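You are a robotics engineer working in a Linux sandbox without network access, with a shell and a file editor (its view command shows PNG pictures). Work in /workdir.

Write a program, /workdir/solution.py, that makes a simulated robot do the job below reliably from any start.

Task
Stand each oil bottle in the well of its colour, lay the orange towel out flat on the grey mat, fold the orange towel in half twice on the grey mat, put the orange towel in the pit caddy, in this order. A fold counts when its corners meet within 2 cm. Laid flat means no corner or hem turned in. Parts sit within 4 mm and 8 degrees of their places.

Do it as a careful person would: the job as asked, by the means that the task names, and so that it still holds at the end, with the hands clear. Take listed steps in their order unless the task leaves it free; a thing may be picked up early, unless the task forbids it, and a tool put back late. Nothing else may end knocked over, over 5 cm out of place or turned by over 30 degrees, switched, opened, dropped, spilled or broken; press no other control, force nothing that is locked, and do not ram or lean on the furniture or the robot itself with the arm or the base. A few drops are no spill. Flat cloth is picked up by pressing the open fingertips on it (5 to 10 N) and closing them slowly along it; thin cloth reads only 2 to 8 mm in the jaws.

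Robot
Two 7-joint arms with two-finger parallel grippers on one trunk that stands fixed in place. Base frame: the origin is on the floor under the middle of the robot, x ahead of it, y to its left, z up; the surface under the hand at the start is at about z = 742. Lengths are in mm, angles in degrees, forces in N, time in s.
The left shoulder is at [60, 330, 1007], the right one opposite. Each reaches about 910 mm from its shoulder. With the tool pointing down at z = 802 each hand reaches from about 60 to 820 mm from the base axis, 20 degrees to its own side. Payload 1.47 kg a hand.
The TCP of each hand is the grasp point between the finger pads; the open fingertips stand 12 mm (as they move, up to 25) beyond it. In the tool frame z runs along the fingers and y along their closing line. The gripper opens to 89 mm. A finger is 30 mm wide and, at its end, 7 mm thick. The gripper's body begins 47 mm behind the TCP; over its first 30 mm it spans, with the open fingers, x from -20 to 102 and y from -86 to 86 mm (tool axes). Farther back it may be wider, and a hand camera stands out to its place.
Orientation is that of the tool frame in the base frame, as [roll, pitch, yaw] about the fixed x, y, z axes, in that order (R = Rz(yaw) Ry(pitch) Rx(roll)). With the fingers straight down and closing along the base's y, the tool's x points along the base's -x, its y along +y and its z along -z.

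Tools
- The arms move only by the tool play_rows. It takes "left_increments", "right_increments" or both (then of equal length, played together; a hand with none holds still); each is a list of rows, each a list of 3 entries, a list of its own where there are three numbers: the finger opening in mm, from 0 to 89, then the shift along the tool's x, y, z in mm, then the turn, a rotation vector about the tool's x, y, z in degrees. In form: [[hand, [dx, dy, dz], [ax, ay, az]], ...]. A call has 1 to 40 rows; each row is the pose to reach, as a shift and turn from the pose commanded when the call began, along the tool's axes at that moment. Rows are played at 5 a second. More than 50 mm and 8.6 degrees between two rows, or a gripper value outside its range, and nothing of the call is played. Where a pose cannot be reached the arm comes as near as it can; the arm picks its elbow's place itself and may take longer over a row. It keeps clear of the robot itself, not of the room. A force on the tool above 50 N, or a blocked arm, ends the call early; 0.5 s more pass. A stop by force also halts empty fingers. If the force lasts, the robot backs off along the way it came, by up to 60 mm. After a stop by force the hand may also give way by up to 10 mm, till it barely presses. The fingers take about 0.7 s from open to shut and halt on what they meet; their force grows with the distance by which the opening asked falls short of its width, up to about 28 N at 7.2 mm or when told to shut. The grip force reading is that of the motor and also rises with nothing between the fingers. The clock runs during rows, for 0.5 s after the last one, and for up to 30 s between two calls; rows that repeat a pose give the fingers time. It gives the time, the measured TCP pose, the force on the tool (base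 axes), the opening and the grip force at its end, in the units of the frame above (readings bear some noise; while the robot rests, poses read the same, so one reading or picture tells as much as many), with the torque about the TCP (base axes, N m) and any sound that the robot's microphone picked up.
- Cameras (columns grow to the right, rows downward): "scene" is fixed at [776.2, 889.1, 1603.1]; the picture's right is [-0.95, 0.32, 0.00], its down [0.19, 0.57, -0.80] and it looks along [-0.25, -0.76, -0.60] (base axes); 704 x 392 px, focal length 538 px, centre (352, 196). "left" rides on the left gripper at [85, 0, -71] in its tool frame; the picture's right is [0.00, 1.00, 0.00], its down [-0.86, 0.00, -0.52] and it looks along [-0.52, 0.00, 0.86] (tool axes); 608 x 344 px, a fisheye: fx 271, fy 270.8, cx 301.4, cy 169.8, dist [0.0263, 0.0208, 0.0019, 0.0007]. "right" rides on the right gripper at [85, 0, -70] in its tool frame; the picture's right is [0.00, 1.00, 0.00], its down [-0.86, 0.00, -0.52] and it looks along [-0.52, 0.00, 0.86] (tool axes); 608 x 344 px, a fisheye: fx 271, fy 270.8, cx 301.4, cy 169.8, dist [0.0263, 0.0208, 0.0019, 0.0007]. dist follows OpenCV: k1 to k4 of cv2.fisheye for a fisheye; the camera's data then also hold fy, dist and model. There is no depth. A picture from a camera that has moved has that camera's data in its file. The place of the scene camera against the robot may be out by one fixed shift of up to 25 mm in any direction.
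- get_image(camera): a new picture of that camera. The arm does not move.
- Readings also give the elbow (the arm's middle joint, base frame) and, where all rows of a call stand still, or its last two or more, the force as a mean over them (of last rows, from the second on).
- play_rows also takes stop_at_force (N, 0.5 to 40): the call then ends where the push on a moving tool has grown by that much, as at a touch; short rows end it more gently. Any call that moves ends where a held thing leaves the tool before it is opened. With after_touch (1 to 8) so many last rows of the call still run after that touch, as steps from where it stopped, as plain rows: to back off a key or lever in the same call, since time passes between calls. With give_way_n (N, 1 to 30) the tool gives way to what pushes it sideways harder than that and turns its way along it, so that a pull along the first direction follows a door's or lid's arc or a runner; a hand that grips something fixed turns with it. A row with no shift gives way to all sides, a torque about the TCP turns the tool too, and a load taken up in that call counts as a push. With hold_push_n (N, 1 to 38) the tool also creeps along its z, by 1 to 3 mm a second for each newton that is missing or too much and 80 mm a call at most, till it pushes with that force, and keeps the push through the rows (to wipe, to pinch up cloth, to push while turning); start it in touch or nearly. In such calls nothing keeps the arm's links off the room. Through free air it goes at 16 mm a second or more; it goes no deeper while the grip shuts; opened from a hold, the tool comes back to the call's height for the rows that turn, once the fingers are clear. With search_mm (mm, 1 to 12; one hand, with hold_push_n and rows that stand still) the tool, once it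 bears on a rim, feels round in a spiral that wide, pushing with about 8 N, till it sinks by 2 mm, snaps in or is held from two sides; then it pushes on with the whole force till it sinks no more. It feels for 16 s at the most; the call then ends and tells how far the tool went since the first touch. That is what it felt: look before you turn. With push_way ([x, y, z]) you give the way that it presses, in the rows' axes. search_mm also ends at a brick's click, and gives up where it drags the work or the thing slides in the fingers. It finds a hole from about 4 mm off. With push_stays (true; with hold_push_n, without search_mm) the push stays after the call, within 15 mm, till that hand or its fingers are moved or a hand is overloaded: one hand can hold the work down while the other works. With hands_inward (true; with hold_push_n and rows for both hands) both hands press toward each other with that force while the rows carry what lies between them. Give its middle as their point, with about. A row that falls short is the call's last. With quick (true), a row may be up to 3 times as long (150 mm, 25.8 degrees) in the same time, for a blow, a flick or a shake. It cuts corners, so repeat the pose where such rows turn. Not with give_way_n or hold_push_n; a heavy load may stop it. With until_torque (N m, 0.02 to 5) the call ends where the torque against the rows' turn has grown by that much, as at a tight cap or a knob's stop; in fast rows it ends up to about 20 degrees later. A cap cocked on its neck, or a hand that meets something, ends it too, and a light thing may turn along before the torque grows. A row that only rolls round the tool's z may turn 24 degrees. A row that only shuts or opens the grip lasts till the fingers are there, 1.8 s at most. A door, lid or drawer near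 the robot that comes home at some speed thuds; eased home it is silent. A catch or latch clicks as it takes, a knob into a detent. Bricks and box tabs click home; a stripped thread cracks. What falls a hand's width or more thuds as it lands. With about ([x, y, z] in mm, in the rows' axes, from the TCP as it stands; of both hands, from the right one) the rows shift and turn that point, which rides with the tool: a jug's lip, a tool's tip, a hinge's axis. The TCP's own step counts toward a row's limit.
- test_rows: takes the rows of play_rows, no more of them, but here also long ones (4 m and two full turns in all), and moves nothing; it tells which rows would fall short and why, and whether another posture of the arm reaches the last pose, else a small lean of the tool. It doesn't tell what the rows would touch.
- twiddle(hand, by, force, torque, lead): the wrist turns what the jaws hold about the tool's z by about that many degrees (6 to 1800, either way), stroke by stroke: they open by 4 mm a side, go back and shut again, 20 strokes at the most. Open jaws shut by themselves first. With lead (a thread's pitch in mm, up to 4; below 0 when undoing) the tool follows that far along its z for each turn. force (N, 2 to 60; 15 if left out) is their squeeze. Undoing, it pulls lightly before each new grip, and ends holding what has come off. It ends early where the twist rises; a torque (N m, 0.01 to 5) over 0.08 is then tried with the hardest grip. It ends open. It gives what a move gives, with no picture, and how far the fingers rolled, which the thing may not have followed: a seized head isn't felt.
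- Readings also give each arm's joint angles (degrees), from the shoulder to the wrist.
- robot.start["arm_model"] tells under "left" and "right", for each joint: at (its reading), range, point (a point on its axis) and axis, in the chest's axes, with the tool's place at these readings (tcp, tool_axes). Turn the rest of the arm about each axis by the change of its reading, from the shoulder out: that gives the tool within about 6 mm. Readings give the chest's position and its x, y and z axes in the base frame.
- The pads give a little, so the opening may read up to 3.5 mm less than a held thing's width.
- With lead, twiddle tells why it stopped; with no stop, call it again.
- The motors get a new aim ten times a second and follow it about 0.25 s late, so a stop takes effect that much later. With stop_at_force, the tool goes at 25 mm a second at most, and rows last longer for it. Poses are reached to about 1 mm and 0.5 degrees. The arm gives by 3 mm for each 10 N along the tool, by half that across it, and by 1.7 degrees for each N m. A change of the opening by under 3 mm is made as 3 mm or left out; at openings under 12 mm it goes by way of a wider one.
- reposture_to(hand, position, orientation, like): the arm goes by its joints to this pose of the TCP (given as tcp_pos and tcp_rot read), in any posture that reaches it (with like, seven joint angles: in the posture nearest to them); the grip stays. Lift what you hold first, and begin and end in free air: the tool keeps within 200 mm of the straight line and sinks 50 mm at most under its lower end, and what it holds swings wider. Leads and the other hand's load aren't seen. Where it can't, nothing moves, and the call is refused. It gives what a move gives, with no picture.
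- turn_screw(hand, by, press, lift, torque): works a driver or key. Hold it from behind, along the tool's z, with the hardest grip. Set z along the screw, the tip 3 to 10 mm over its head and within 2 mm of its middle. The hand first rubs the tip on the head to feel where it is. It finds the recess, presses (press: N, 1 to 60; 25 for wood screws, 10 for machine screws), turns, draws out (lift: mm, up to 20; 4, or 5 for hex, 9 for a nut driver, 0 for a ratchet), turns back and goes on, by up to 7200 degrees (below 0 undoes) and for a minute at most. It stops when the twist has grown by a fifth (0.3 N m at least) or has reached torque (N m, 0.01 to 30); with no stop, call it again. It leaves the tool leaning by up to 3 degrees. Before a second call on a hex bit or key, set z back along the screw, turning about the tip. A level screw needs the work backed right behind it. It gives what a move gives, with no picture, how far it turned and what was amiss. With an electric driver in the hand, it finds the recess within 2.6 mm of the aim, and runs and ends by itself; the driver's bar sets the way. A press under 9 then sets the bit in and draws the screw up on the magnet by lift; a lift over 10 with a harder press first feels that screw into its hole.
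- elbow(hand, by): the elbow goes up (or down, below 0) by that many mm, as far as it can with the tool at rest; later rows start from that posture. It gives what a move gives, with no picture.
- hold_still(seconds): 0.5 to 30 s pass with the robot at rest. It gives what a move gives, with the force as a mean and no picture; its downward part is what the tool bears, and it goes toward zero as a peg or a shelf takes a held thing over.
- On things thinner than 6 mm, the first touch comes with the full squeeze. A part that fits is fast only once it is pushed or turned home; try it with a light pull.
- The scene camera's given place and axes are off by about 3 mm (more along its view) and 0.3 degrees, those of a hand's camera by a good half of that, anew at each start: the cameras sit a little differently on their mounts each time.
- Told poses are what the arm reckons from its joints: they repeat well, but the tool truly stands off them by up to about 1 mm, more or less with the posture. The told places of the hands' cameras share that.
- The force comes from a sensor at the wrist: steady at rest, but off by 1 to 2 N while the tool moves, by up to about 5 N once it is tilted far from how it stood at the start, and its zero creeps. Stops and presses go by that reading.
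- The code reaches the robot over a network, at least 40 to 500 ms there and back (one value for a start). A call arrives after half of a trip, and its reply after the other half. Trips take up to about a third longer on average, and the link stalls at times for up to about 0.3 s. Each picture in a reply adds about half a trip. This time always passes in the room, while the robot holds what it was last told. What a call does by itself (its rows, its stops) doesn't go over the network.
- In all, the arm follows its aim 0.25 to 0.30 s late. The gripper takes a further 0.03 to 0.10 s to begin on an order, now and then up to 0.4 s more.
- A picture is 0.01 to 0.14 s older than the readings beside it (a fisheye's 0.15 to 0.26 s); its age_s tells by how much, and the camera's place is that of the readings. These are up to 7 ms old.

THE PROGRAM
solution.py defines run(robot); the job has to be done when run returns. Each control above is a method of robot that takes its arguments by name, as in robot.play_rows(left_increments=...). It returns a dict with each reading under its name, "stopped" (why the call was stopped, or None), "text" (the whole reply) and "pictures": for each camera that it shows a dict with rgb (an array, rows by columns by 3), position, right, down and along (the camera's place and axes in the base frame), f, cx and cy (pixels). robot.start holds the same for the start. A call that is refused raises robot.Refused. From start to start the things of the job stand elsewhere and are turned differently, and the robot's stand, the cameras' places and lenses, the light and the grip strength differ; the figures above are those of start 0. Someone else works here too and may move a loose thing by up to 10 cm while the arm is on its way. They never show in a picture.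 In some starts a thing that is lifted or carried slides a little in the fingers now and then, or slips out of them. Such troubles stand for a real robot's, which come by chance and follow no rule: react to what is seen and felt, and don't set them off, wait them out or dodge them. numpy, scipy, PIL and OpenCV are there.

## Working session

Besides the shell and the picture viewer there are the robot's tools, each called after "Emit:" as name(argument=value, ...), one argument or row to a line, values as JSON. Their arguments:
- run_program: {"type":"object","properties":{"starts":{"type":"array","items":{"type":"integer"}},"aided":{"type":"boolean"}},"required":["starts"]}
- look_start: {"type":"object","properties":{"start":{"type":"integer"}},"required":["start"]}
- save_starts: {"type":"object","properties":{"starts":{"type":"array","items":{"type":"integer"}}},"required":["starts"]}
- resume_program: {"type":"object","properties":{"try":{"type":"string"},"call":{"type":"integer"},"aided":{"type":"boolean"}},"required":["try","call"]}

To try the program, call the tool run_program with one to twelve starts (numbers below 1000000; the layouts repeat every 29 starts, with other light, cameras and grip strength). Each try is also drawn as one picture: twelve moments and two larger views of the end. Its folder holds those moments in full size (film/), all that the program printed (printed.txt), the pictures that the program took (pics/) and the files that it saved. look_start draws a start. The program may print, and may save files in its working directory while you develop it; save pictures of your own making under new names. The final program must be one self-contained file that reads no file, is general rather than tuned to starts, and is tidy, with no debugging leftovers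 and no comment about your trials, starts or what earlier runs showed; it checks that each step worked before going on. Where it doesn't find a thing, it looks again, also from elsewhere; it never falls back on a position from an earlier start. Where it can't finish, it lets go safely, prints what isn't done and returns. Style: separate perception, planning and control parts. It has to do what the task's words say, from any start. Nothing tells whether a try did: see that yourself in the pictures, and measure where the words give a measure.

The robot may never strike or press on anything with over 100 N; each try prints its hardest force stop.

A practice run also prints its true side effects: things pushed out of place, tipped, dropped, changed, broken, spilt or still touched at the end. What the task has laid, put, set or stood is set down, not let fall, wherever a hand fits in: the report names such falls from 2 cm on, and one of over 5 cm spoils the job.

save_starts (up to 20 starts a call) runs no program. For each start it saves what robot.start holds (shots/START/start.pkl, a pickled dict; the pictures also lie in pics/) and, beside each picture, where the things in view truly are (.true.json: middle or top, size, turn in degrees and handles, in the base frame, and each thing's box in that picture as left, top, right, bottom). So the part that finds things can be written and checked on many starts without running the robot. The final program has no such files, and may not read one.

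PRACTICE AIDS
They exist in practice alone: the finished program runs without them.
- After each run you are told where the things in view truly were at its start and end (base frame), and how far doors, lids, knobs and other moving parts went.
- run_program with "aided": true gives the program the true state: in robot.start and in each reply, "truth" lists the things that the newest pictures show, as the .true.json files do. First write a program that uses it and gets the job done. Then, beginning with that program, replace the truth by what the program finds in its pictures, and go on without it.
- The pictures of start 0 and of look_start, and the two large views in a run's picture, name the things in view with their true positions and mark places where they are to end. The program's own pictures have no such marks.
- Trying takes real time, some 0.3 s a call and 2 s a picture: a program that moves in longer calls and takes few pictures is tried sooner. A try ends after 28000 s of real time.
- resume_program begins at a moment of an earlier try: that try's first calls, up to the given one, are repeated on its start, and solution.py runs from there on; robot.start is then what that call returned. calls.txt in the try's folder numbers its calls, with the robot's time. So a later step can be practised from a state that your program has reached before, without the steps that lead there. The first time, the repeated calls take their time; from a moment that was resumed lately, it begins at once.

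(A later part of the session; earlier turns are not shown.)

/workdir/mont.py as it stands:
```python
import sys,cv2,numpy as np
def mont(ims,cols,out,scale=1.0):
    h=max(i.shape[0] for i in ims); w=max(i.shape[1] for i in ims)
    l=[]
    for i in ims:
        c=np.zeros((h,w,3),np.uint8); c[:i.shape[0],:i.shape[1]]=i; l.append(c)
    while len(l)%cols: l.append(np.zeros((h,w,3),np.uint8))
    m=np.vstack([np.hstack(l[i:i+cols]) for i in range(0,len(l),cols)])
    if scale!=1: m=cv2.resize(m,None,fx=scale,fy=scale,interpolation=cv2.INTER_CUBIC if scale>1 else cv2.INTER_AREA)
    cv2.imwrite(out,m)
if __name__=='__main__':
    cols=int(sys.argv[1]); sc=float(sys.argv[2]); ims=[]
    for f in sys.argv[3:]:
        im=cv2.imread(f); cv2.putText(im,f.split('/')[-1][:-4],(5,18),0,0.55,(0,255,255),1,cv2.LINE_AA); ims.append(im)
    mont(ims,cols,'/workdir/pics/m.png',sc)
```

View /workdir/pics/m.png

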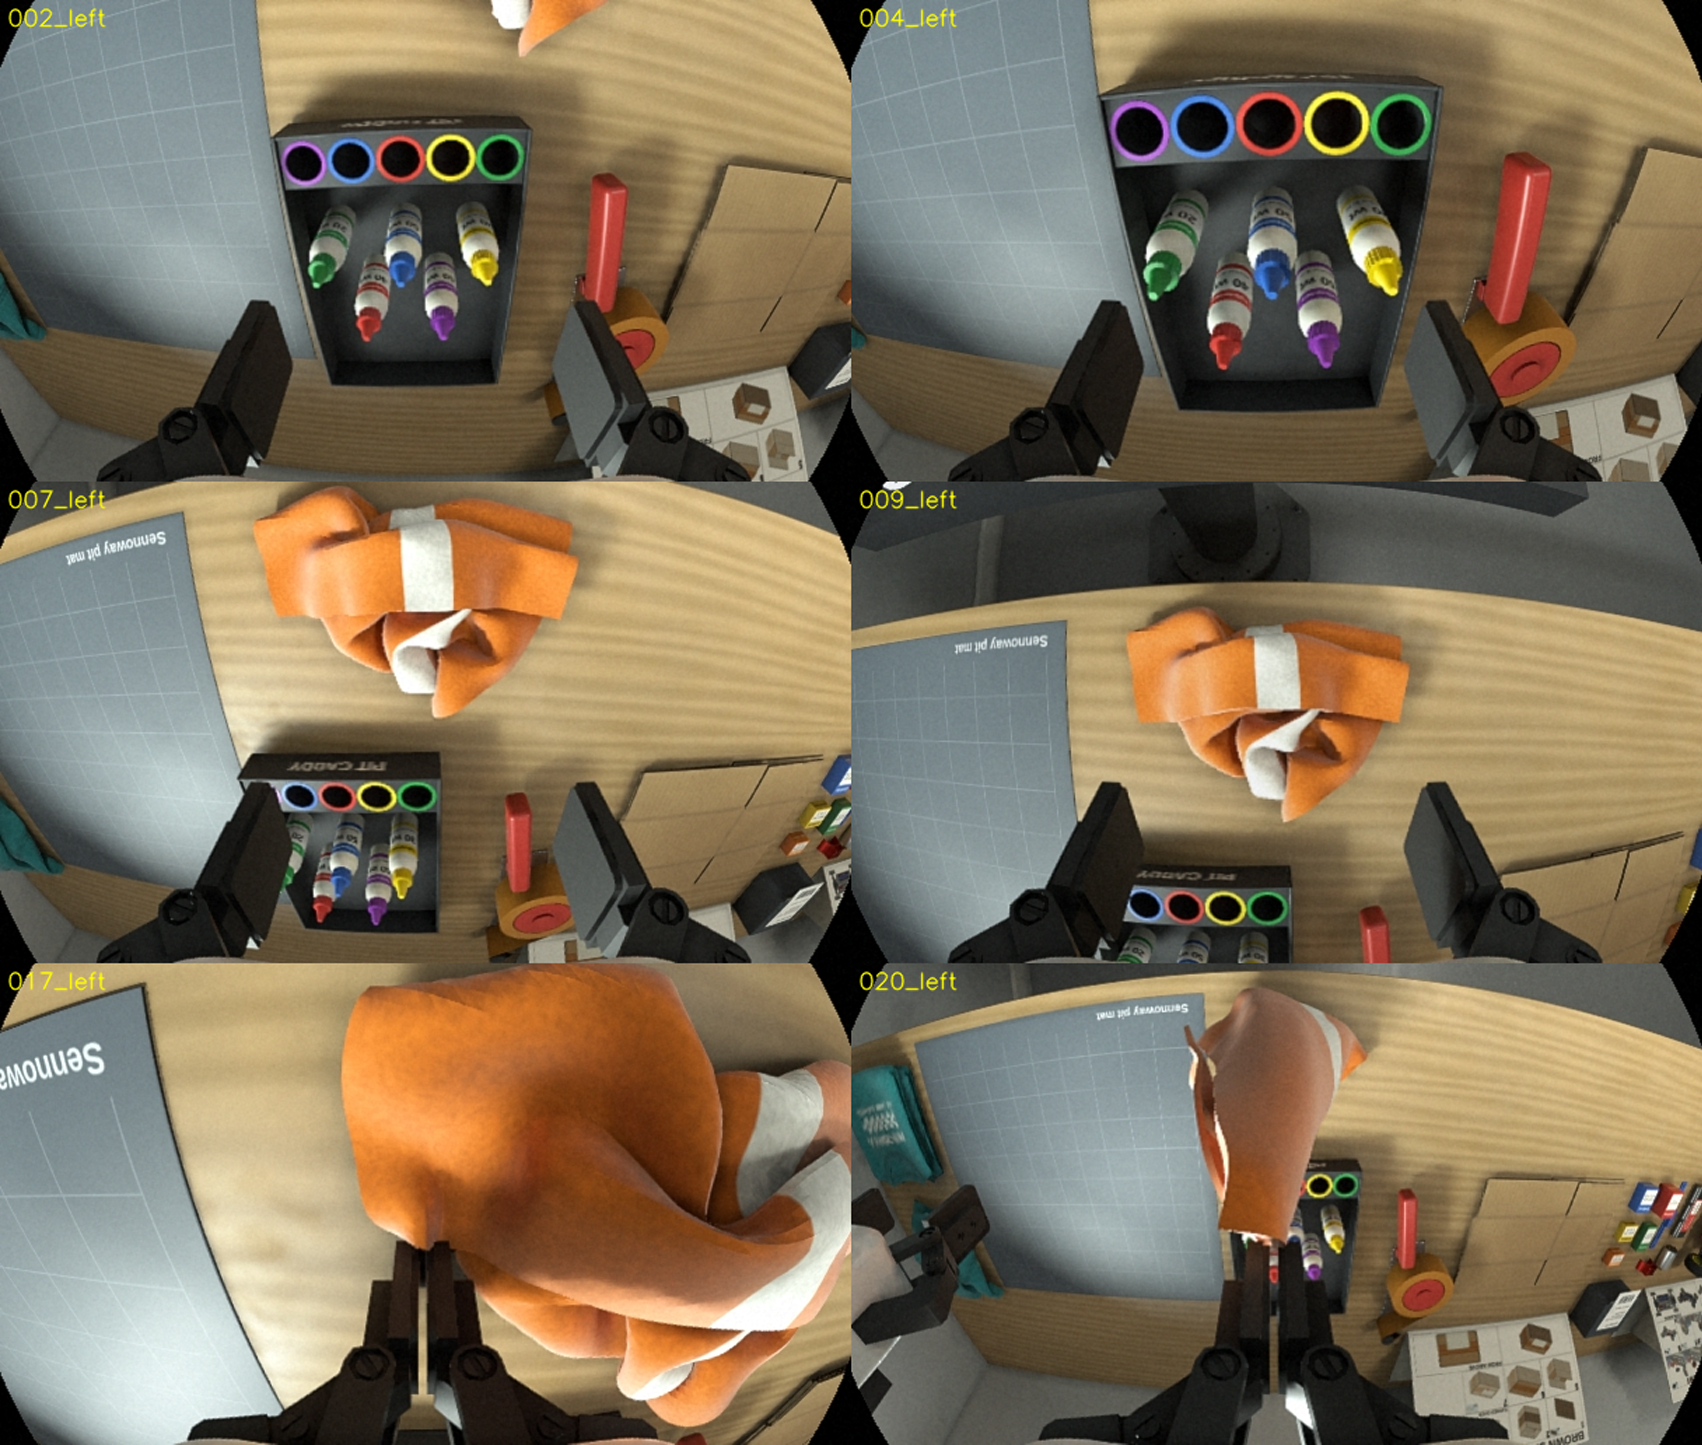

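```bash
cd /workdir; cat > dev/ctl1.py <<'E'
import numpy as np, cv2, pickle, time
from collections import namedtuple
from scipy.spatial.transform import Rotation as Rot
HANDS=('left','right')
SH={'left':np.array([60,330,1007.]),'right':np.array([60,-330,1007.])}
TABLE=742.
def unit(v):
    v=np.asarray(v,float); return v/np.linalg.norm(v)
def wrap(a): return (a+180.)%360.-180.
def heading(v): return float(np.degrees(np.arctan2(v[1],v[0])))
def way(a): return np.array([np.cos(np.radians(a)),np.sin(np.radians(a))])
Pose=namedtuple('Pose','pos yaw lean grip')
def P(xy,z,yaw,grip,lean=(0,0)): return Pose(np.array([xy[0],xy[1],z],float),float(yaw),np.array(lean,float),float(grip))
def rot(p):
    return Rot.from_rotvec([p.lean[1],-p.lean[0],0],degrees=True)*Rot.from_euler('xyz',[180,0,p.yaw],degrees=True)
def az(h,pos): return heading(np.asarray(pos)[:2]-SH[h][:2])
def roll(h,p): return wrap(p.yaw-az(h,p.pos))
def pick_yaw(h,xy,closing,prefer=None):
    """yaw whose closing line has the given heading"""
    c=[closing+90,closing-90]
    ok=[y for y in c if abs(wrap(y-az(h,xy)))<150]
    if prefer is None: return min(ok,key=lambda y:abs(wrap(y-az(h,xy))))
    return min(ok,key=lambda y:abs(wrap(y-az(h,xy))-wrap(prefer-az(h,xy))))
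def stretch(h,p):
    z=rot(p).apply([0,0,1]); w=p.pos-247*z-SH[h]
    a=w@z; r=np.linalg.norm(w-a*z)
    return np.hypot(a,r-76)
class Bot:
    def __init__(s,robot):
        s.r=robot; s.last=robot.start; s.n=0; s.quiet=False
        s.grip={h:(0. if s.last[h+'_grasp_force']>10 else min(89.,round(s.last[h+'_gripper_width']))) for h in HANDS}
        s.truth=robot.start.get('truth')
    def R(s,h): return Rot.from_euler('xyz',s.last[h+'_tcp_rot'],degrees=True)
    def pose(s,h):
        R=s.R(h); z=R.apply([0,0,1]); r=np.hypot(z[0],z[1])
        lean=z[:2]/max(r,1e-9)*np.degrees(np.arctan2(r,-z[2]))
        x=(Rot.from_rotvec([lean[1],-lean[0],0],degrees=True).inv()*R).apply([1,0,0])
        return Pose(np.array(s.last[h+'_tcp_pos'],float),heading(x),lean,s.grip[h])
    def mix(s,h,a,b,t):
        pos=a.pos+(b.pos-a.pos)*t; r0=roll(h,a); r1=roll(h,b)
        turn=(r1-r0)+wrap(az(h,b.pos)-az(h,a.pos))
        return Pose(pos,a.yaw+turn*t,a.lean+(b.lean-a.lean)*t,a.grip+(b.grip-a.grip)*t)
    def count(s,h,a,b,step):
        turn=(roll(h,b)-roll(h,a))+wrap(az(h,b.pos)-az(h,a.pos))
        ang=np.hypot(turn,np.linalg.norm(b.lean-a.lean))*(1+np.radians(max(np.linalg.norm(a.lean),np.linalg.norm(b.lean)))*0.3)
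        return int(max(1,np.ceil(np.linalg.norm(b.pos-a.pos)/step),np.ceil(ang/8.)))
    def move(s,step=45,rows=1,**kw):
        wps={h:(kw.pop(h)) for h in HANDS if h in kw}
        wps={h:[s.pose(h)]+([w] if isinstance(w,Pose) else list(w)) for h,w in wps.items()}
        m=max(len(w) for w in wps.values()); wps={h:w+[w[-1]]*(m-len(w)) for h,w in wps.items()}
        path={h:[] for h in wps}
        for i in range(m-1):
            n=max([rows]+[s.count(h,w[i],w[i+1],step) for h,w in wps.items()])
            for h,w in wps.items(): path[h]+=[s.mix(h,w[i],w[i+1],k/n) for k in range(1,n+1)]
        return s.play(path,**kw)
    def play(s,path,**kw):
        n=len(next(iter(path.values())))
        for i in range(0,n,40):
            a={}
            for h,p in path.items():
                inv=s.R(h).inv(); p0=np.array(s.last[h+'_tcp_pos'])
                a[h+'_increments']=[[float(np.clip(q.grip,0,89)),inv.apply(q.pos-p0).tolist(),(inv*rot(q)).as_rotvec(degrees=True).tolist()] for q in p[i:i+40]]
            s.last=s.r.play_rows(**a,**kw)
            for h,p in path.items():
                q=p[i:i+40][-1]; s.grip[h]=q.grip; mp=np.array(s.last[h+'_tcp_pos'])
                if not s.quiet: print(f"  t={s.last['time']} {h[0]} {mp.round(1)} err {(mp-q.pos).round(1)} {np.degrees((s.R(h).inv()*rot(q)).magnitude()):.1f}d F {s.last[h+'_force']} w {s.last[h+'_gripper_width']}/{s.last[h+'_grasp_force']} roll {roll(h,q):.0f} q {np.round(s.last[h+'_joint angles']).astype(int).tolist()} {(s.last['stopped'] or '')[:70]}")
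            if s.last['stopped']: break
        return s.last
    def pic(s,cam,name=None):
        r=s.r.get_image(camera=cam); p=r['pictures'][cam]
        s.n+=1; s.truth=r.get('truth')
        pickle.dump({'pic':p,'truth':r.get('truth'),'read':{k:v for k,v in s.last.items() if k!='pictures'}},open(f'v_{s.n:02d}{name or ""}_{cam}.pkl','wb'))
        t=s.true('orange towel')
        if t: print('  towel',name,t['own_corners'],t['lies_open'],t['top_z'])
        return p
    def true(s,name):
        for t in s.truth or []:
            if t['name']==name: return t
    def corners(s): return np.array(s.true('orange towel')['own_corners'])
    def pinch(s,spots,opening=30,force=7,hover=800):
        """spots: hand -> (xy,yaw,lean)"""
        s.move(**{h:[s.pose(h)._replace(pos=np.r_[s.pose(h).pos[:2],max(s.pose(h).pos[2],hover+40)]),P(xy,hover+40,yaw,opening,lean),P(xy,hover,yaw,opening,lean)] for h,(xy,yaw,lean) in spots.items()})
        for h,(xy,yaw,lean) in spots.items():
            s.move(**{h:P(xy,745,yaw,opening,lean)},step=5,stop_at_force=4)
            s.move(**{h:s.pose(h)._replace(grip=0)},rows=8,hold_push_n=force)
    def look(s,h,xy,name=None,height=380,yaw=None):
        yaw=(az(h,xy)+(-90 if h=='left' else 90)) if yaw is None else yaw
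        lean=way(yaw)*22
        R=rot(P(xy,0,yaw,89,lean)); cam=np.array([xy[0],xy[1],TABLE+height])
        pos=cam-R.apply([85,0,-71])
        s.move(**{h:P(pos[:2],pos[2],yaw,89,lean)})
        s.r.hold_still(seconds=0.5)
        return s.pic(h,name)
E
cat > dev/e2.py <<'E'
def run(robot):
    b=Bot(robot)
    c=b.corners(); print(c)
    b.look('left',c.mean(0),'heap',yaw=180)
    k=1
    xy=c[k][:2]+unit(c.mean(0)[:2]-c[k][:2])*15
    b.pinch({'left':(xy,180,(0,0))},hover=820)
    b.move(left=P(xy,1230,180,0),right=P((350,-450),1050,120,89))
    b.pic('scene','hang')
    b.move(left=P((400,-280),1230,180,0),right=P((250,-520),1100,120,89))
    b.pic('scene','hang')
    b.move(left=[P((400,-280),1150,180,0),P((400,60),790,180,0)],step=25)
    b.pic('scene','laid');b.pic('left','laid')
    b.look('right',(400,-150),'laid')
E
cat dev/ctl1.py dev/e2.py > solution.py
```

```text
(no output)
```

Emit:
run_program(
  starts=[20],
  aided=true,
)

```text
start 20: the program crashed; ended at 42 s after 12 calls; force stops 0; side effects: pit towel is still touched; picture: runs/004_start20/film.png
truly, at the start (base frame, mm): pit caddy middle [588.0, 262.0, 760.0], turned -90.0 degrees; green capped oil middle [536.0, 206.0, 791.0], turned -90.0 degrees; yellow capped oil middle [536.0, 318.0, 791.0], turned -90.0 degrees; red capped oil middle [586.0, 234.0, 791.0], turned -90.0 degrees; blue capped oil middle [536.0, 262.0, 791.0], turned -90.0 degrees; purple capped oil middle [586.0, 290.0, 791.0], turned -90.0 degrees; orange towel middle [258.0, 333.0, 761.0], its own corners [[263.0, 304.0, 743.0], [362.0, 354.0, 746.0], [317.0, 398.0, 755.0], [260.0, 205.0, 771.0]], 29% lying open; grey mat top [465.0, -105.0, 741.0], turned 90.0 degrees; pit caddy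 top [608.0, 262.0, 744.0], turned 90.0 degrees; brown spares carton right bottom flap middle [500.0, 615.0, 744.0], turned to -0.0 degrees (shut 90.0, open 0.0); brown spares carton back bottom flap middle [496.0, 645.0, 751.0], turned to 0.0 degrees (shut 90.0, open 0.0); red tape gun middle [624.0, 452.0, 769.0], turned 10.0 degrees; brown spares carton right wall middle [582.0, 615.0, 744.0], turned to 2.0 degrees (shut 90.0, open 0.0); brown spares carton back wall middle [582.0, 645.0, 751.0], turned to 178.0 degrees (shut 90.0, open 0.0)
truly, at the end (base frame, mm): pit caddy middle [588.0, 262.0, 760.0], turned -90.0 degrees; green capped oil middle [536.0, 206.0, 791.0], turned -90.0 degrees; yellow capped oil middle [536.0, 318.0, 791.0], turned -90.0 degrees; red capped oil middle [586.0, 234.0, 791.0], turned -90.0 degrees; blue capped oil middle [536.0, 262.0, 791.0], turned -90.0 degrees; purple capped oil middle [586.0, 290.0, 791.0], turned -90.0 degrees; orange towel middle [385.0, -106.0, 1007.0], its own corners [[398.0, -82.0, 998.0], [379.0, -74.0, 1201.0], [428.0, -103.0, 878.0], [347.0, -132.0, 791.0]], 15% lying open; grey mat top [465.0, -105.0, 741.0], turned 90.0 degrees; pit caddy top [608.0, 262.0, 744.0], turned 90.0 degrees; folded club t-shirt middle [345.0, -455.0, 771.0], turned -89.0 degrees; folded club t-shirt middle [355.0, -451.0, 750.0], turned -91.0 degrees
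truly, parts that move: brown spares carton right bottom flap turns from 90 (shut) to 0 (open) degrees: -0 at the start, -0 to -0 on the way, -0 at the end; brown spares carton back bottom flap turns from 90 (shut) to 0 (open) degrees: 0 at the start, 0 to 0 on the way, 0 at the end; brown spares carton right wall turns from 90 (shut) to 0 (open) degrees: 2 at the start, 2 to 2 on the way, 2 at the end; brown spares carton back wall turns from 90 (shut) to 0 (open) degrees: 178 at the start, 178 to 178 on the way, 178 at the end; brown spares carton back top flap turns from 90 (shut) to 0 (open) degrees: 0 at the start, 0 to 0 on the way, 0 at the end
 [0.3 0.2 0. ] 0.3d F [0.4, 0.3, -0.4] w 88.9/0.1 roll -106 q [5, -19, -7, 123, -3, 94, -104] 
  t=11.4 l [ 352.   315.3 1024.3] err [-0.7  0.1 -0. ] 0.3d F [0.2, 0.4, -0.5] w 88.9/0.1 roll -177 q [18, -18, -14, 123, -2, 96, -174] 
  towel heap [[263.0, 304.0, 743.0], [362.0, 354.0, 746.0], [317.0, 398.0, 755.0], [260.0, 205.0, 771.0]] 0.29 810.0
  t=21.3 l [350.2 338.9 898.8] err [0.3 0.1 0.1] 0.1d F [0.1, 0.2, 0.1] w 44.5/0.1 roll 94 q [-29, -30, 26, 153, 14, 60, 81] 
  t=24.6 l [349.5 345.6 819.9] err [ 0.2 -0.4 -0.1] 0.2d F [0.7, -0.4, -0.2] w 31.6/0.0 roll 177 q [-46, -27, 49, 162, 31, 41, 154] 
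  t=27.5 l [350.4 345.9 771.9] err [ 1.1 -0.1 26.9] 0.2d F [0.2, -0.2, 2.9] w 28.9/0.3 roll 177 q [-53, -13, 56, 164, 26, 25, 158] stopped in row 12 (left hand): the force on the tool changed by as muc
  t=30.9 l [350.7 346.5 772.8] err [0.3 0.6 0.9] 0.2d F [-0.5, 1.5, 7.2] w 8.2/25.7 roll 177 q [-54, -13, 56, 164, 26, 26, 158] 
  t=34.5 l [ 347.7  346.4 1227.5] err [-1.6  0.4 -2.5] 0.2d F [0.3, -0.2, -0.4] w 7.4/24.1 roll 177 q [-48, -32, 25, 98, 14, 111, 158] 
  t=34.5 r [ 351.2 -449.2 1050.1] err [1.2 0.8 0.1] 0.2d F [-0.2, 0.0, 0.1] w 88.9/0.1 roll 142 q [13, -37, -26, 132, -15, 82, -126] 
  towel hang [[317.0, 344.0, 1078.0], [361.0, 345.0, 1199.0], [341.0, 422.0, 893.0], [269.0, 311.0, 849.0]] 0.14 1221.0
  t=41.7 l [ 382.6  -83.5 1228.3] err [-10.6 114.8  -1.4] 66.1d F [-0.5, -0.2, -0.5] w 4.3/28.2 roll -75 q [41, 38, 47, 20, -34, 127, -7] 
  t=41.7 r [ 280.2 -498.7 1084.9] err [17.  12.1 -8.6] 0.2d F [0.0, 0.2, 0.1] w 88.9/0.0 roll 162 q [8, -47, -28, 130, -20, 93, -133] 
Traceback (most recent call last):
  File "solution.py", line 103, in run
    b.move(left=P((400,-280),1230,180,0),right=P((250,-520),1100,120,89))
    ~~~~~~^^^^^^^^^^^^^^^^^^^^^^^^^^^^^^^^^^^^^^^^^^^^^^^^^^^^^^^^^^^^^^^
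  File "solution.py", line 55, in move
    return s.play(path,**kw)
           ~~~~~~^^^^^^^^^^^
  File "solution.py", line 63, in play
    s.last=s.r.play_rows(**a,**kw)
           ~~~~~~~~~~~~~^^^^^^^^^^
Refused: row 1 steps farther than a row can; nothing moved
```

```bash
cd /workdir; d=$(ls -d runs/* | tail -1); cat $d/printed.txt; python3 mont.py 3 1 $(ls $d/pics/*.png | tail -n +4)
```

```text
[[263. 304. 743.]
 [362. 354. 746.]
 [317. 398. 755.]
 [260. 205. 771.]]
  t=8.6 l [ 363.9  350.9 1038.8] err [0.3 0.2 0. ] 0.3d F [0.4, 0.3, -0.4] w 88.9/0.1 roll -106 q [5, -19, -7, 123, -3, 94, -104] 
  t=11.4 l [ 352.   315.3 1024.3] err [-0.7  0.1 -0. ] 0.3d F [0.2, 0.4, -0.5] w 88.9/0.1 roll -177 q [18, -18, -14, 123, -2, 96, -174] 
  towel heap [[263.0, 304.0, 743.0], [362.0, 354.0, 746.0], [317.0, 398.0, 755.0], [260.0, 205.0, 771.0]] 0.29 810.0
  t=21.3 l [350.2 338.9 898.8] err [0.3 0.1 0.1] 0.1d F [0.1, 0.2, 0.1] w 44.5/0.1 roll 94 q [-29, -30, 26, 153, 14, 60, 81] 
  t=24.6 l [349.5 345.6 819.9] err [ 0.2 -0.4 -0.1] 0.2d F [0.7, -0.4, -0.2] w 31.6/0.0 roll 177 q [-46, -27, 49, 162, 31, 41, 154] 
  t=27.5 l [350.4 345.9 771.9] err [ 1.1 -0.1 26.9] 0.2d F [0.2, -0.2, 2.9] w 28.9/0.3 roll 177 q [-53, -13, 56, 164, 26, 25, 158] stopped in row 12 (left hand): the force on the tool changed by as muc
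  t=30.9 l [350.7 346.5 772.8] err [0.3 0.6 0.9] 0.2d F [-0.5, 1.5, 7.2] w 8.2/25.7 roll 177 q [-54, -13, 56, 164, 26, 26, 158] 
  t=34.5 l [ 347.7  346.4 1227.5] err [-1.6  0.4 -2.5] 0.2d F [0.3, -0.2, -0.4] w 7.4/24.1 roll 177 q [-48, -32, 25, 98, 14, 111, 158] 
  t=34.5 r [ 351.2 -449.2 1050.1] err [1.2 0.8 0.1] 0.2d F [-0.2, 0.0, 0.1] w 88.9/0.1 roll 142 q [13, -37, -26, 132, -15, 82, -126] 
  towel hang [[317.0, 344.0, 1078.0], [361.0, 345.0, 1199.0], [341.0, 422.0, 893.0], [269.0, 311.0, 849.0]] 0.14 1221.0
  t=41.7 l [ 382.6  -83.5 1228.3] err [-10.6 114.8  -1.4] 66.1d F [-0.5, -0.2, -0.5] w 4.3/28.2 roll -75 q [41, 38, 47, 20, -34, 127, -7] 
  t=41.7 r [ 280.2 -498.7 1084.9] err [17.  12.1 -8.6] 0.2d F [0.0, 0.2, 0.1] w 88.9/0.0 roll 162 q [8, -47, -28, 130, -20, 93, -133] 
Traceback (most recent call last):
  File "solution.py", line 103, in run
    b.move(left=P((400,-280),1230,180,0),right=P((250,-520),1100,120,89))
    ~~~~~~^^^^^^^^^^^^^^^^^^^^^^^^^^^^^^^^^^^^^^^^^^^^^^^^^^^^^^^^^^^^^^^
  File "solution.py", line 55, in move
    return s.play(path,**kw)
           ~~~~~~^^^^^^^^^^^
  File "solution.py", line 63, in play
    s.last=s.r.play_rows(**a,**kw)
           ~~~~~~~~~~~~~^^^^^^^^^^
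Refused: row 1 steps farther than a row can; nothing moved
```

View /workdir/pics/m.png

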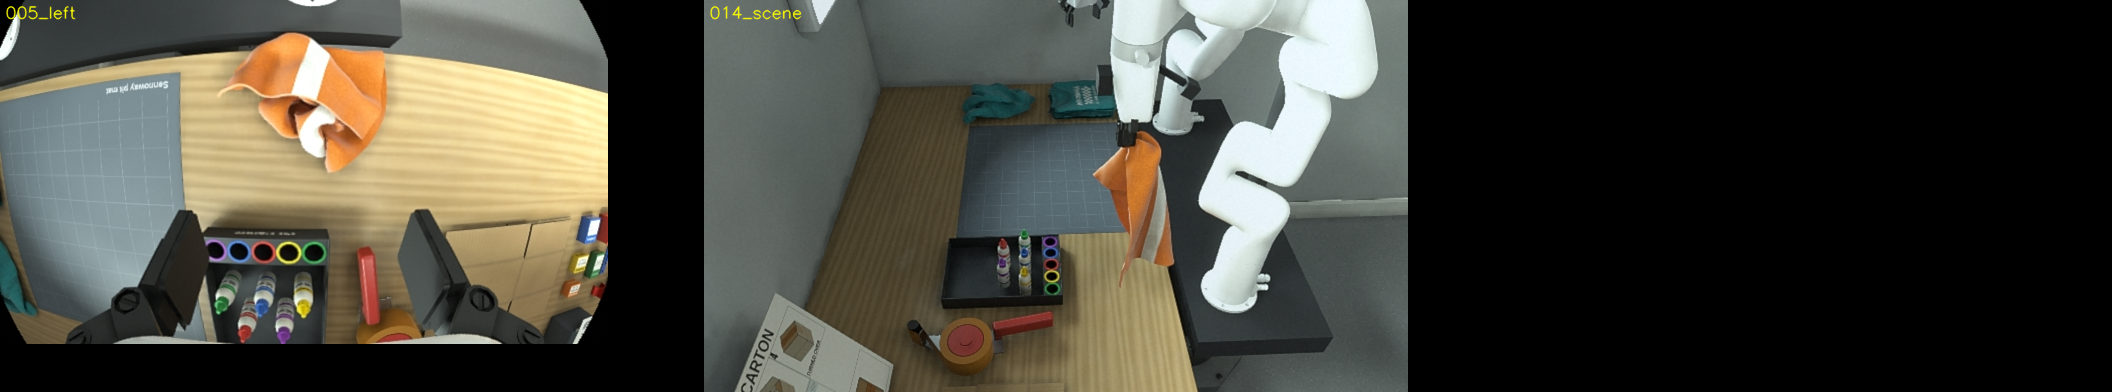

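```bash
cd /workdir; cat >> dev/ctl1.py <<'E'
    def repost(s,h,p):
        a=az(h,p.pos); sg=-1 if h=='left' else 1
        like=[sg*a,10,0,100,0,80,-sg*roll(h,p)]
        s.last=s.r.reposture_to(hand=h,position=p.pos.tolist(),orientation=rot(p).as_euler('xyz',degrees=True).tolist(),like=like)
        print(f"  t={s.last['time']} repost {h[0]} {s.last[h+'_tcp_pos']} q {np.round(s.last[h+'_joint angles']).astype(int).tolist()} elbow {s.last[h+'_elbow']} {s.last['stopped']}")
def reach(h,xy,z,grip,rl=0,yaw=None,limit=615):
    a=az(h,xy)
    for l in range(0,91,2):
        p=P(xy,z,a+rl if yaw is None else yaw,grip,way(a)*l)
        if stretch(h,p)<limit: return p
    return p
def view(h,xy,height=380,rl=0):
    yaw=az(h,xy)+rl
    lean=way(yaw)*22
    R=rot(P(xy,0,yaw,89,lean)); cam=np.array([xy[0],xy[1],TABLE+height])
    pos=cam-R.apply([85,0,-71])
    return P(pos[:2],pos[2],yaw,89,lean)
E
cat > dev/e2.py <<'E'
def run(robot):
    b=Bot(robot)
    c=b.corners(); print(c)
    b.repost('left',view('left',c.mean(0)))
    b.repost('right',reach('right',(330,-400),1100,89))
    b.pic('left','heap')
    k=1
    xy=c[k][:2]+unit(c.mean(0)[:2]-c[k][:2])*10
    b.pinch({'left':(xy,0,(0,0))},hover=820)
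    b.move(left=reach('left',xy,1220,0))
    b.pic('scene','hang')
    b.move(left=reach('left',(400,-250),1220,0))
    b.pic('scene','hang')
    b.move(left=[reach('left',(400,-250),1140,0),reach('left',(400,60),790,0)],step=25)
    b.pic('scene','laid');b.pic('left','laid')
    b.move(right=view('right',(400,-150)))
    b.pic('right','laid')
E
cat dev/ctl1.py dev/e2.py > solution.py; cat > last.sh <<'E'
cd /workdir; d=$(ls -d runs/* | tail -1); cat $d/printed.txt | cut -c1-260; python3 mont.py ${1:-3} ${2:-1} $(ls $d/pics/*.png | grep -v /000_)
E
```

```text
(no output)
```

Emit:
run_program(
  starts=[20],
  aided=true,
)

```text
start 20: the program ran to its end; ended at 31 s after 15 calls; force stops 0; side effects: pit towel is still touched; picture: runs/005_start20/film.png
truly, at the start (base frame, mm): pit caddy middle [588.0, 262.0, 760.0], turned -90.0 degrees; green capped oil middle [536.0, 206.0, 791.0], turned -90.0 degrees; yellow capped oil middle [536.0, 318.0, 791.0], turned -90.0 degrees; red capped oil middle [586.0, 234.0, 791.0], turned -90.0 degrees; blue capped oil middle [536.0, 262.0, 791.0], turned -90.0 degrees; purple capped oil middle [586.0, 290.0, 791.0], turned -90.0 degrees; orange towel middle [258.0, 333.0, 761.0], its own corners [[263.0, 304.0, 743.0], [362.0, 354.0, 746.0], [317.0, 398.0, 755.0], [260.0, 205.0, 771.0]], 29% lying open; grey mat top [465.0, -105.0, 741.0], turned 90.0 degrees; pit caddy top [608.0, 262.0, 744.0], turned 90.0 degrees; brown spares carton right bottom flap middle [500.0, 615.0, 744.0], turned to -0.0 degrees (shut 90.0, open 0.0); brown spares carton back bottom flap middle [496.0, 645.0, 751.0], turned to 0.0 degrees (shut 90.0, open 0.0); red tape gun middle [624.0, 452.0, 769.0],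 turned 10.0 degrees; brown spares carton right wall middle [582.0, 615.0, 744.0], turned to 2.0 degrees (shut 90.0, open 0.0); brown spares carton back wall middle [582.0, 645.0, 751.0], turned to 178.0 degrees (shut 90.0, open 0.0)
truly, at the end (base frame, mm): pit caddy middle [588.0, 262.0, 760.0], turned -90.0 degrees; green capped oil middle [536.0, 206.0, 791.0], turned -90.0 degrees; yellow capped oil middle [536.0, 318.0, 791.0], turned -90.0 degrees; red capped oil middle [586.0, 234.0, 791.0], turned -90.0 degrees; blue capped oil middle [536.0, 262.0, 791.0], turned -90.0 degrees; purple capped oil middle [586.0, 290.0, 791.0], turned -90.0 degrees; orange towel middle [382.0, -46.0, 759.0], its own corners [[397.0, -48.0, 755.0], [409.0, 54.0, 764.0], [421.0, 16.0, 744.0], [377.0, -180.0, 754.0]], 32% lying open; grey mat top [465.0, -105.0, 741.0], turned 90.0 degrees; pit caddy top [608.0, 262.0, 744.0], turned 90.0 degrees; folded club t-shirt middle [345.0, -455.0, 771.0], turned -89.0 degrees; folded club t-shirt middle [355.0, -451.0, 750.0], turned -91.0 degrees
truly, parts that move: brown spares carton right bottom flap turns from 90 (shut) to 0 (open) degrees: -0 at the start, -0 to -0 on the way, -0 at the end; brown spares carton back bottom flap turns from 90 (shut) to 0 (open) degrees: 0 at the start, 0 to 0 on the way, 0 at the end; brown spares carton right wall turns from 90 (shut) to 0 (open) degrees: 2 at the start, 2 to 2 on the way, 2 at the end; brown spares carton back wall turns from 90 (shut) to 0 (open) degrees: 178 at the start, 178 to 178 on the way, 178 at the end
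[[263. 304. 743.]
 [362. 354. 746.]
 [317. 398. 755.]
 [260. 205. 771.]]
  t=3.7 repost l [248.0, 318.7, 1024.4] q [4, -88, 0, 164, 0, 81, 0] elbow [-230.1, 348.0, 1072.0] None
  t=7.1 repost r [329.7, -400.0, 1100.0] q [-14, -38, 0, 128, 0, 90, 0] elbow [-75.2, -297.1, 1270.1] None
  towel heap [[263.0, 304.0, 743.0], [362.0, 354.0, 746.0], [317.0, 398.0, 755.0], [260.0, 205.0, 771.0]] 0.29 810.0
  t=9.3 l [353.8 347.8 820.1] err [ 0.3 -0.9  0.1] 0.3d F [-0.1, -0.1, 0.1] w 30.0/0.2 roll -4 q [1, -18, -5, 163, -3, 35, -2] 
  t=12.5 l [355.1 348.2 769.6] err [ 1.6 -0.5 24.6] 0.3d F [0.0, 0.0, 2.6] w 30.4/0.1 roll -4 q [2, -7, -6, 165, -2, 22, -2] stopped in row 13 (left hand): the force on the tool changed by as muc
  t=16.3 l [355.5 348.5 769.1] err [ 0.4  0.3 -0.5] 0.2d F [-0.5, 1.4, 5.6] w 6.2/19.2 roll -3 q [2, -6, -6, 164, -2, 22, -2] 
  t=19.3 l [ 352.1  349.6 1217. ] err [-1.4  0.9 -3. ] 0.4d F [-0.6, 0.3, -0.6] w 6.2/18.8 roll 0 q [0, -28, -3, 101, -1, 106, 1] 
  towel hang [[362.0, 350.0, 1076.0], [361.0, 349.0, 1190.0], [365.0, 419.0, 1011.0], [355.0, 283.0, 948.0]] 0.18 1205.0
  t=23.3 l [ 401.2 -249.8 1219.6] err [ 1.2  0.2 -0.4] 0.4d F [0.0, 0.6, -0.2] w 5.9/18.0 roll 0 q [36, 23, 35, 62, -17, 67, 8] 
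  towel hang [[432.0, -247.0, 1082.0], [413.0, -269.0, 1202.0], [472.0, -173.0, 1019.0], [347.0, -302.0, 937.0]] 0.16 1205.0
  t=28.8 l [400.7  61.5 789.8] err [ 0.7  1.5 -0.2] 0.2d F [0.4, -0.7, -0.1] w 4.7/27.7 roll 0 q [15, 12, 23, 136, -9, 33, 6] 
  towel laid [[397.0, -48.0, 755.0], [409.0, 54.0, 764.0], [421.0, 16.0, 744.0], [377.0, -180.0, 755.0]] 0.32 802.0
  towel laid [[397.0, -48.0, 755.0], [409.0, 54.0, 764.0], [421.0, 16.0, 744.0], [377.0, -180.0, 755.0]] 0.32 802.0
  t=31.1 r [ 353.5 -174.2 1024.3] err [-0.4  0.2 -0. ] 0.3d F [0.0, -0.3, 0.4] w 88.9/0.0 roll 0 q [10, -49, 15, 153, 16, 54, -13] 
  towel laid [[397.0, -48.0, 755.0], [409.0, 54.0, 764.0], [421.0, 16.0, 744.0], [377.0, -180.0, 754.0]] 0.32 802.0
```

```bash
bash /workdir/last.sh
```

```text
[[263. 304. 743.]
 [362. 354. 746.]
 [317. 398. 755.]
 [260. 205. 771.]]
  t=3.7 repost l [248.0, 318.7, 1024.4] q [4, -88, 0, 164, 0, 81, 0] elbow [-230.1, 348.0, 1072.0] None
  t=7.1 repost r [329.7, -400.0, 1100.0] q [-14, -38, 0, 128, 0, 90, 0] elbow [-75.2, -297.1, 1270.1] None
  towel heap [[263.0, 304.0, 743.0], [362.0, 354.0, 746.0], [317.0, 398.0, 755.0], [260.0, 205.0, 771.0]] 0.29 810.0
  t=9.3 l [353.8 347.8 820.1] err [ 0.3 -0.9  0.1] 0.3d F [-0.1, -0.1, 0.1] w 30.0/0.2 roll -4 q [1, -18, -5, 163, -3, 35, -2] 
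  t=12.5 l [355.1 348.2 769.6] err [ 1.6 -0.5 24.6] 0.3d F [0.0, 0.0, 2.6] w 30.4/0.1 roll -4 q [2, -7, -6, 165, -2, 22, -2] stopped in row 13 (left hand): the force on the tool changed by as muc
  t=16.3 l [355.5 348.5 769.1] err [ 0.4  0.3 -0.5] 0.2d F [-0.5, 1.4, 5.6] w 6.2/19.2 roll -3 q [2, -6, -6, 164, -2, 22, -2] 
  t=19.3 l [ 352.1  349.6 1217. ] err [-1.4  0.9 -3. ] 0.4d F [-0.6, 0.3, -0.6] w 6.2/18.8 roll 0 q [0, -28, -3, 101, -1, 106, 1] 
  towel hang [[362.0, 350.0, 1076.0], [361.0, 349.0, 1190.0], [365.0, 419.0, 1011.0], [355.0, 283.0, 948.0]] 0.18 1205.0
  t=23.3 l [ 401.2 -249.8 1219.6] err [ 1.2  0.2 -0.4] 0.4d F [0.0, 0.6, -0.2] w 5.9/18.0 roll 0 q [36, 23, 35, 62, -17, 67, 8] 
  towel hang [[432.0, -247.0, 1082.0], [413.0, -269.0, 1202.0], [472.0, -173.0, 1019.0], [347.0, -302.0, 937.0]] 0.16 1205.0
  t=28.8 l [400.7  61.5 789.8] err [ 0.7  1.5 -0.2] 0.2d F [0.4, -0.7, -0.1] w 4.7/27.7 roll 0 q [15, 12, 23, 136, -9, 33, 6] 
  towel laid [[397.0, -48.0, 755.0], [409.0, 54.0, 764.0], [421.0, 16.0, 744.0], [377.0, -180.0, 755.0]] 0.32 802.0
  towel laid [[397.0, -48.0, 755.0], [409.0, 54.0, 764.0], [421.0, 16.0, 744.0], [377.0, -180.0, 755.0]] 0.32 802.0
  t=31.1 r [ 353.5 -174.2 1024.3] err [-0.4  0.2 -0. ] 0.3d F [0.0, -0.3, 0.4] w 88.9/0.0 roll 0 q [10, -49, 15, 153, 16, 54, -13] 
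  towel laid [[397.0, -48.0, 755.0], [409.0, 54.0, 764.0], [421.0, 16.0, 744.0], [377.0, -180.0, 754.0]] 0.32 802.0
```

View /workdir/pics/m.png

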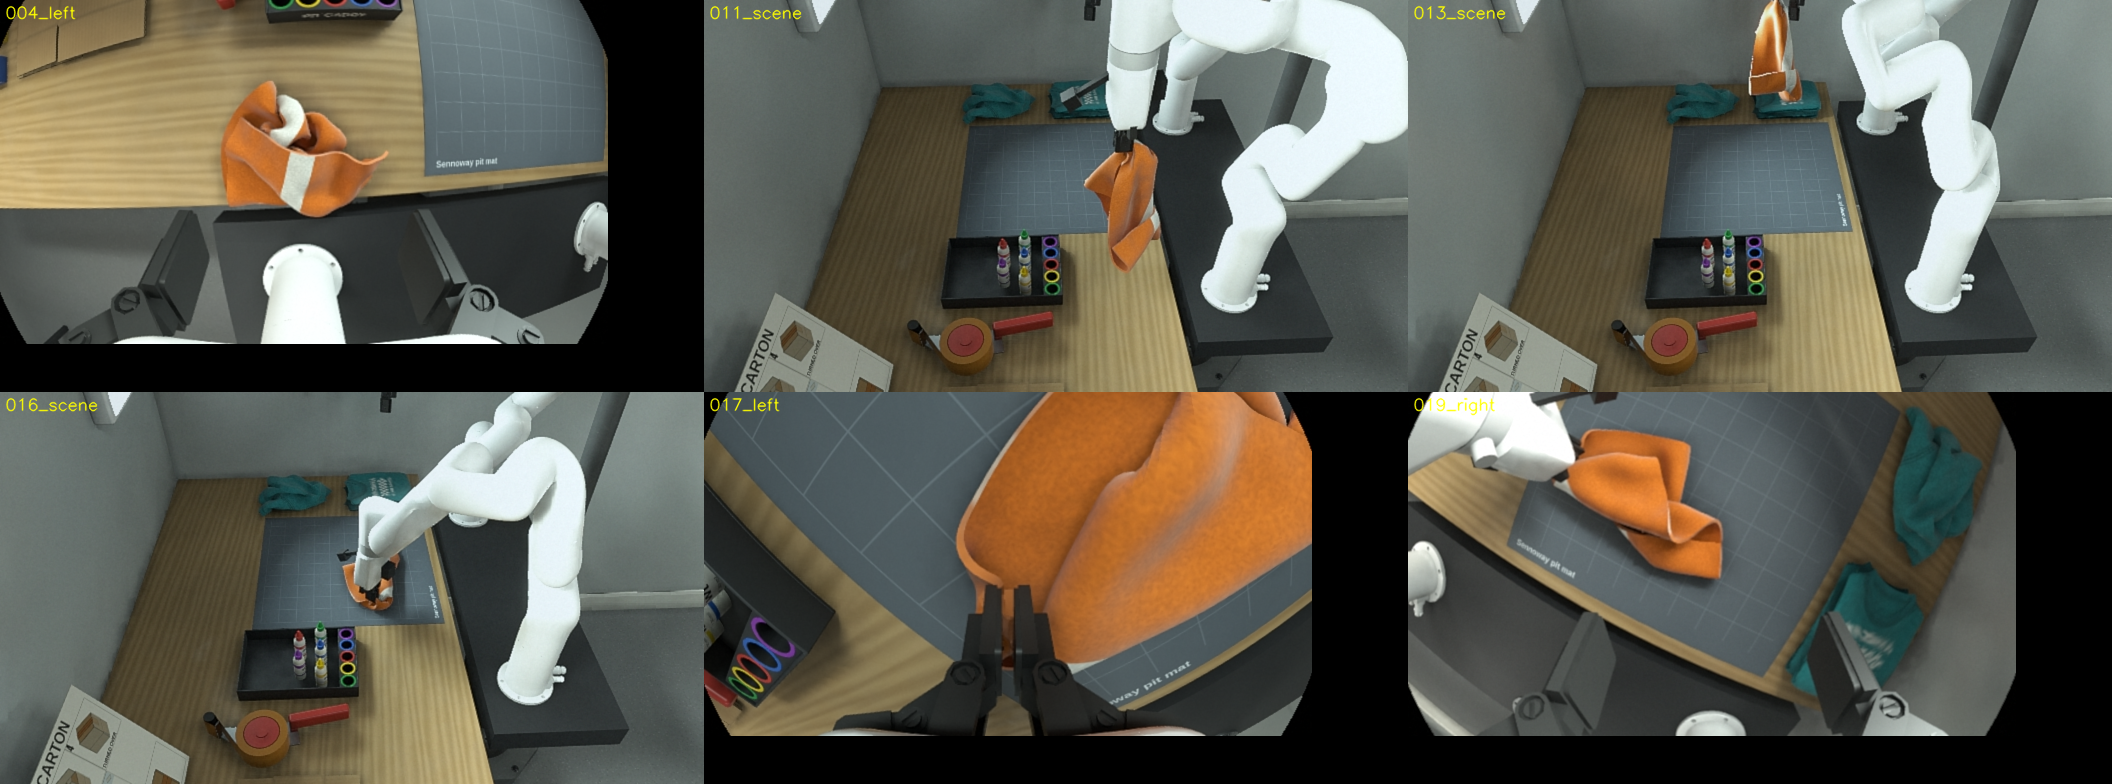

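```bash
cd /workdir; cat > dev/e3.py <<'E'
def run(robot):
    b=Bot(robot)
    c=b.corners(); print(c); m=np.array(b.true('grey mat')['top'])
    b.repost('left',reach('left',(400,300),1000,89))
    b.repost('right',reach('right',(400,-200),1000,89))
    b.move(left=view('left',c.mean(0)+[30,0,0]))
    b.pic('left','heap')
    u=unit(c[2][:2]-c[3][:2])
    pl=c[2][:2]-u*8+[-8,0]; pr=c[3][:2]+u*8+[-8,0]
    b.move(left=reach('left',pl,900,50,yaw=0))
    b.pinch({'left':(pl,0,(0,0)),'right':(pr,0,(0,0))},hover=830,opening=40)
    b.pic('left','grip');b.pic('right','grip')
    def two(x,y,z,w): return dict(left=reach('left',(x,y+w/2),z,0,yaw=0),right=reach('right',(x,y-w/2),z,0,yaw=0))
    mid=(pl+pr)/2
    b.move(**two(mid[0],mid[1],1120,200))
    b.pic('scene','hang')
    x0=m[0]-200; y=m[1]-50
    b.move(**two(x0+30,y,1120,200))
    b.move(**two(x0+30,y,1120,330),step=3,stop_at_force=3)
    w=b.last['left_tcp_pos'][1]-b.last['right_tcp_pos'][1]; print('width',w)
    b.pic('scene','hang')
    w-=5
    b.move(**two(x0-20,y,1060,w))
    b.move(**two(x0+280,y,790,w),step=25)
    b.move(**two(x0+310,y,775,w),step=15)
    b.pic('scene','laid')
    b.move(left=b.pose('left')._replace(grip=40),right=b.pose('right')._replace(grip=40),rows=3)
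    b.move(**{h:b.pose(h)._replace(pos=b.pose(h).pos+[20,0,120]) for h in HANDS})
    b.move(left=reach('left',(400,250),1000,89),right=view('right',(x0+150,y)))
    b.pic('right','laid')
E
cat dev/ctl1.py dev/e3.py > solution.py
```

```text
(no output)
```

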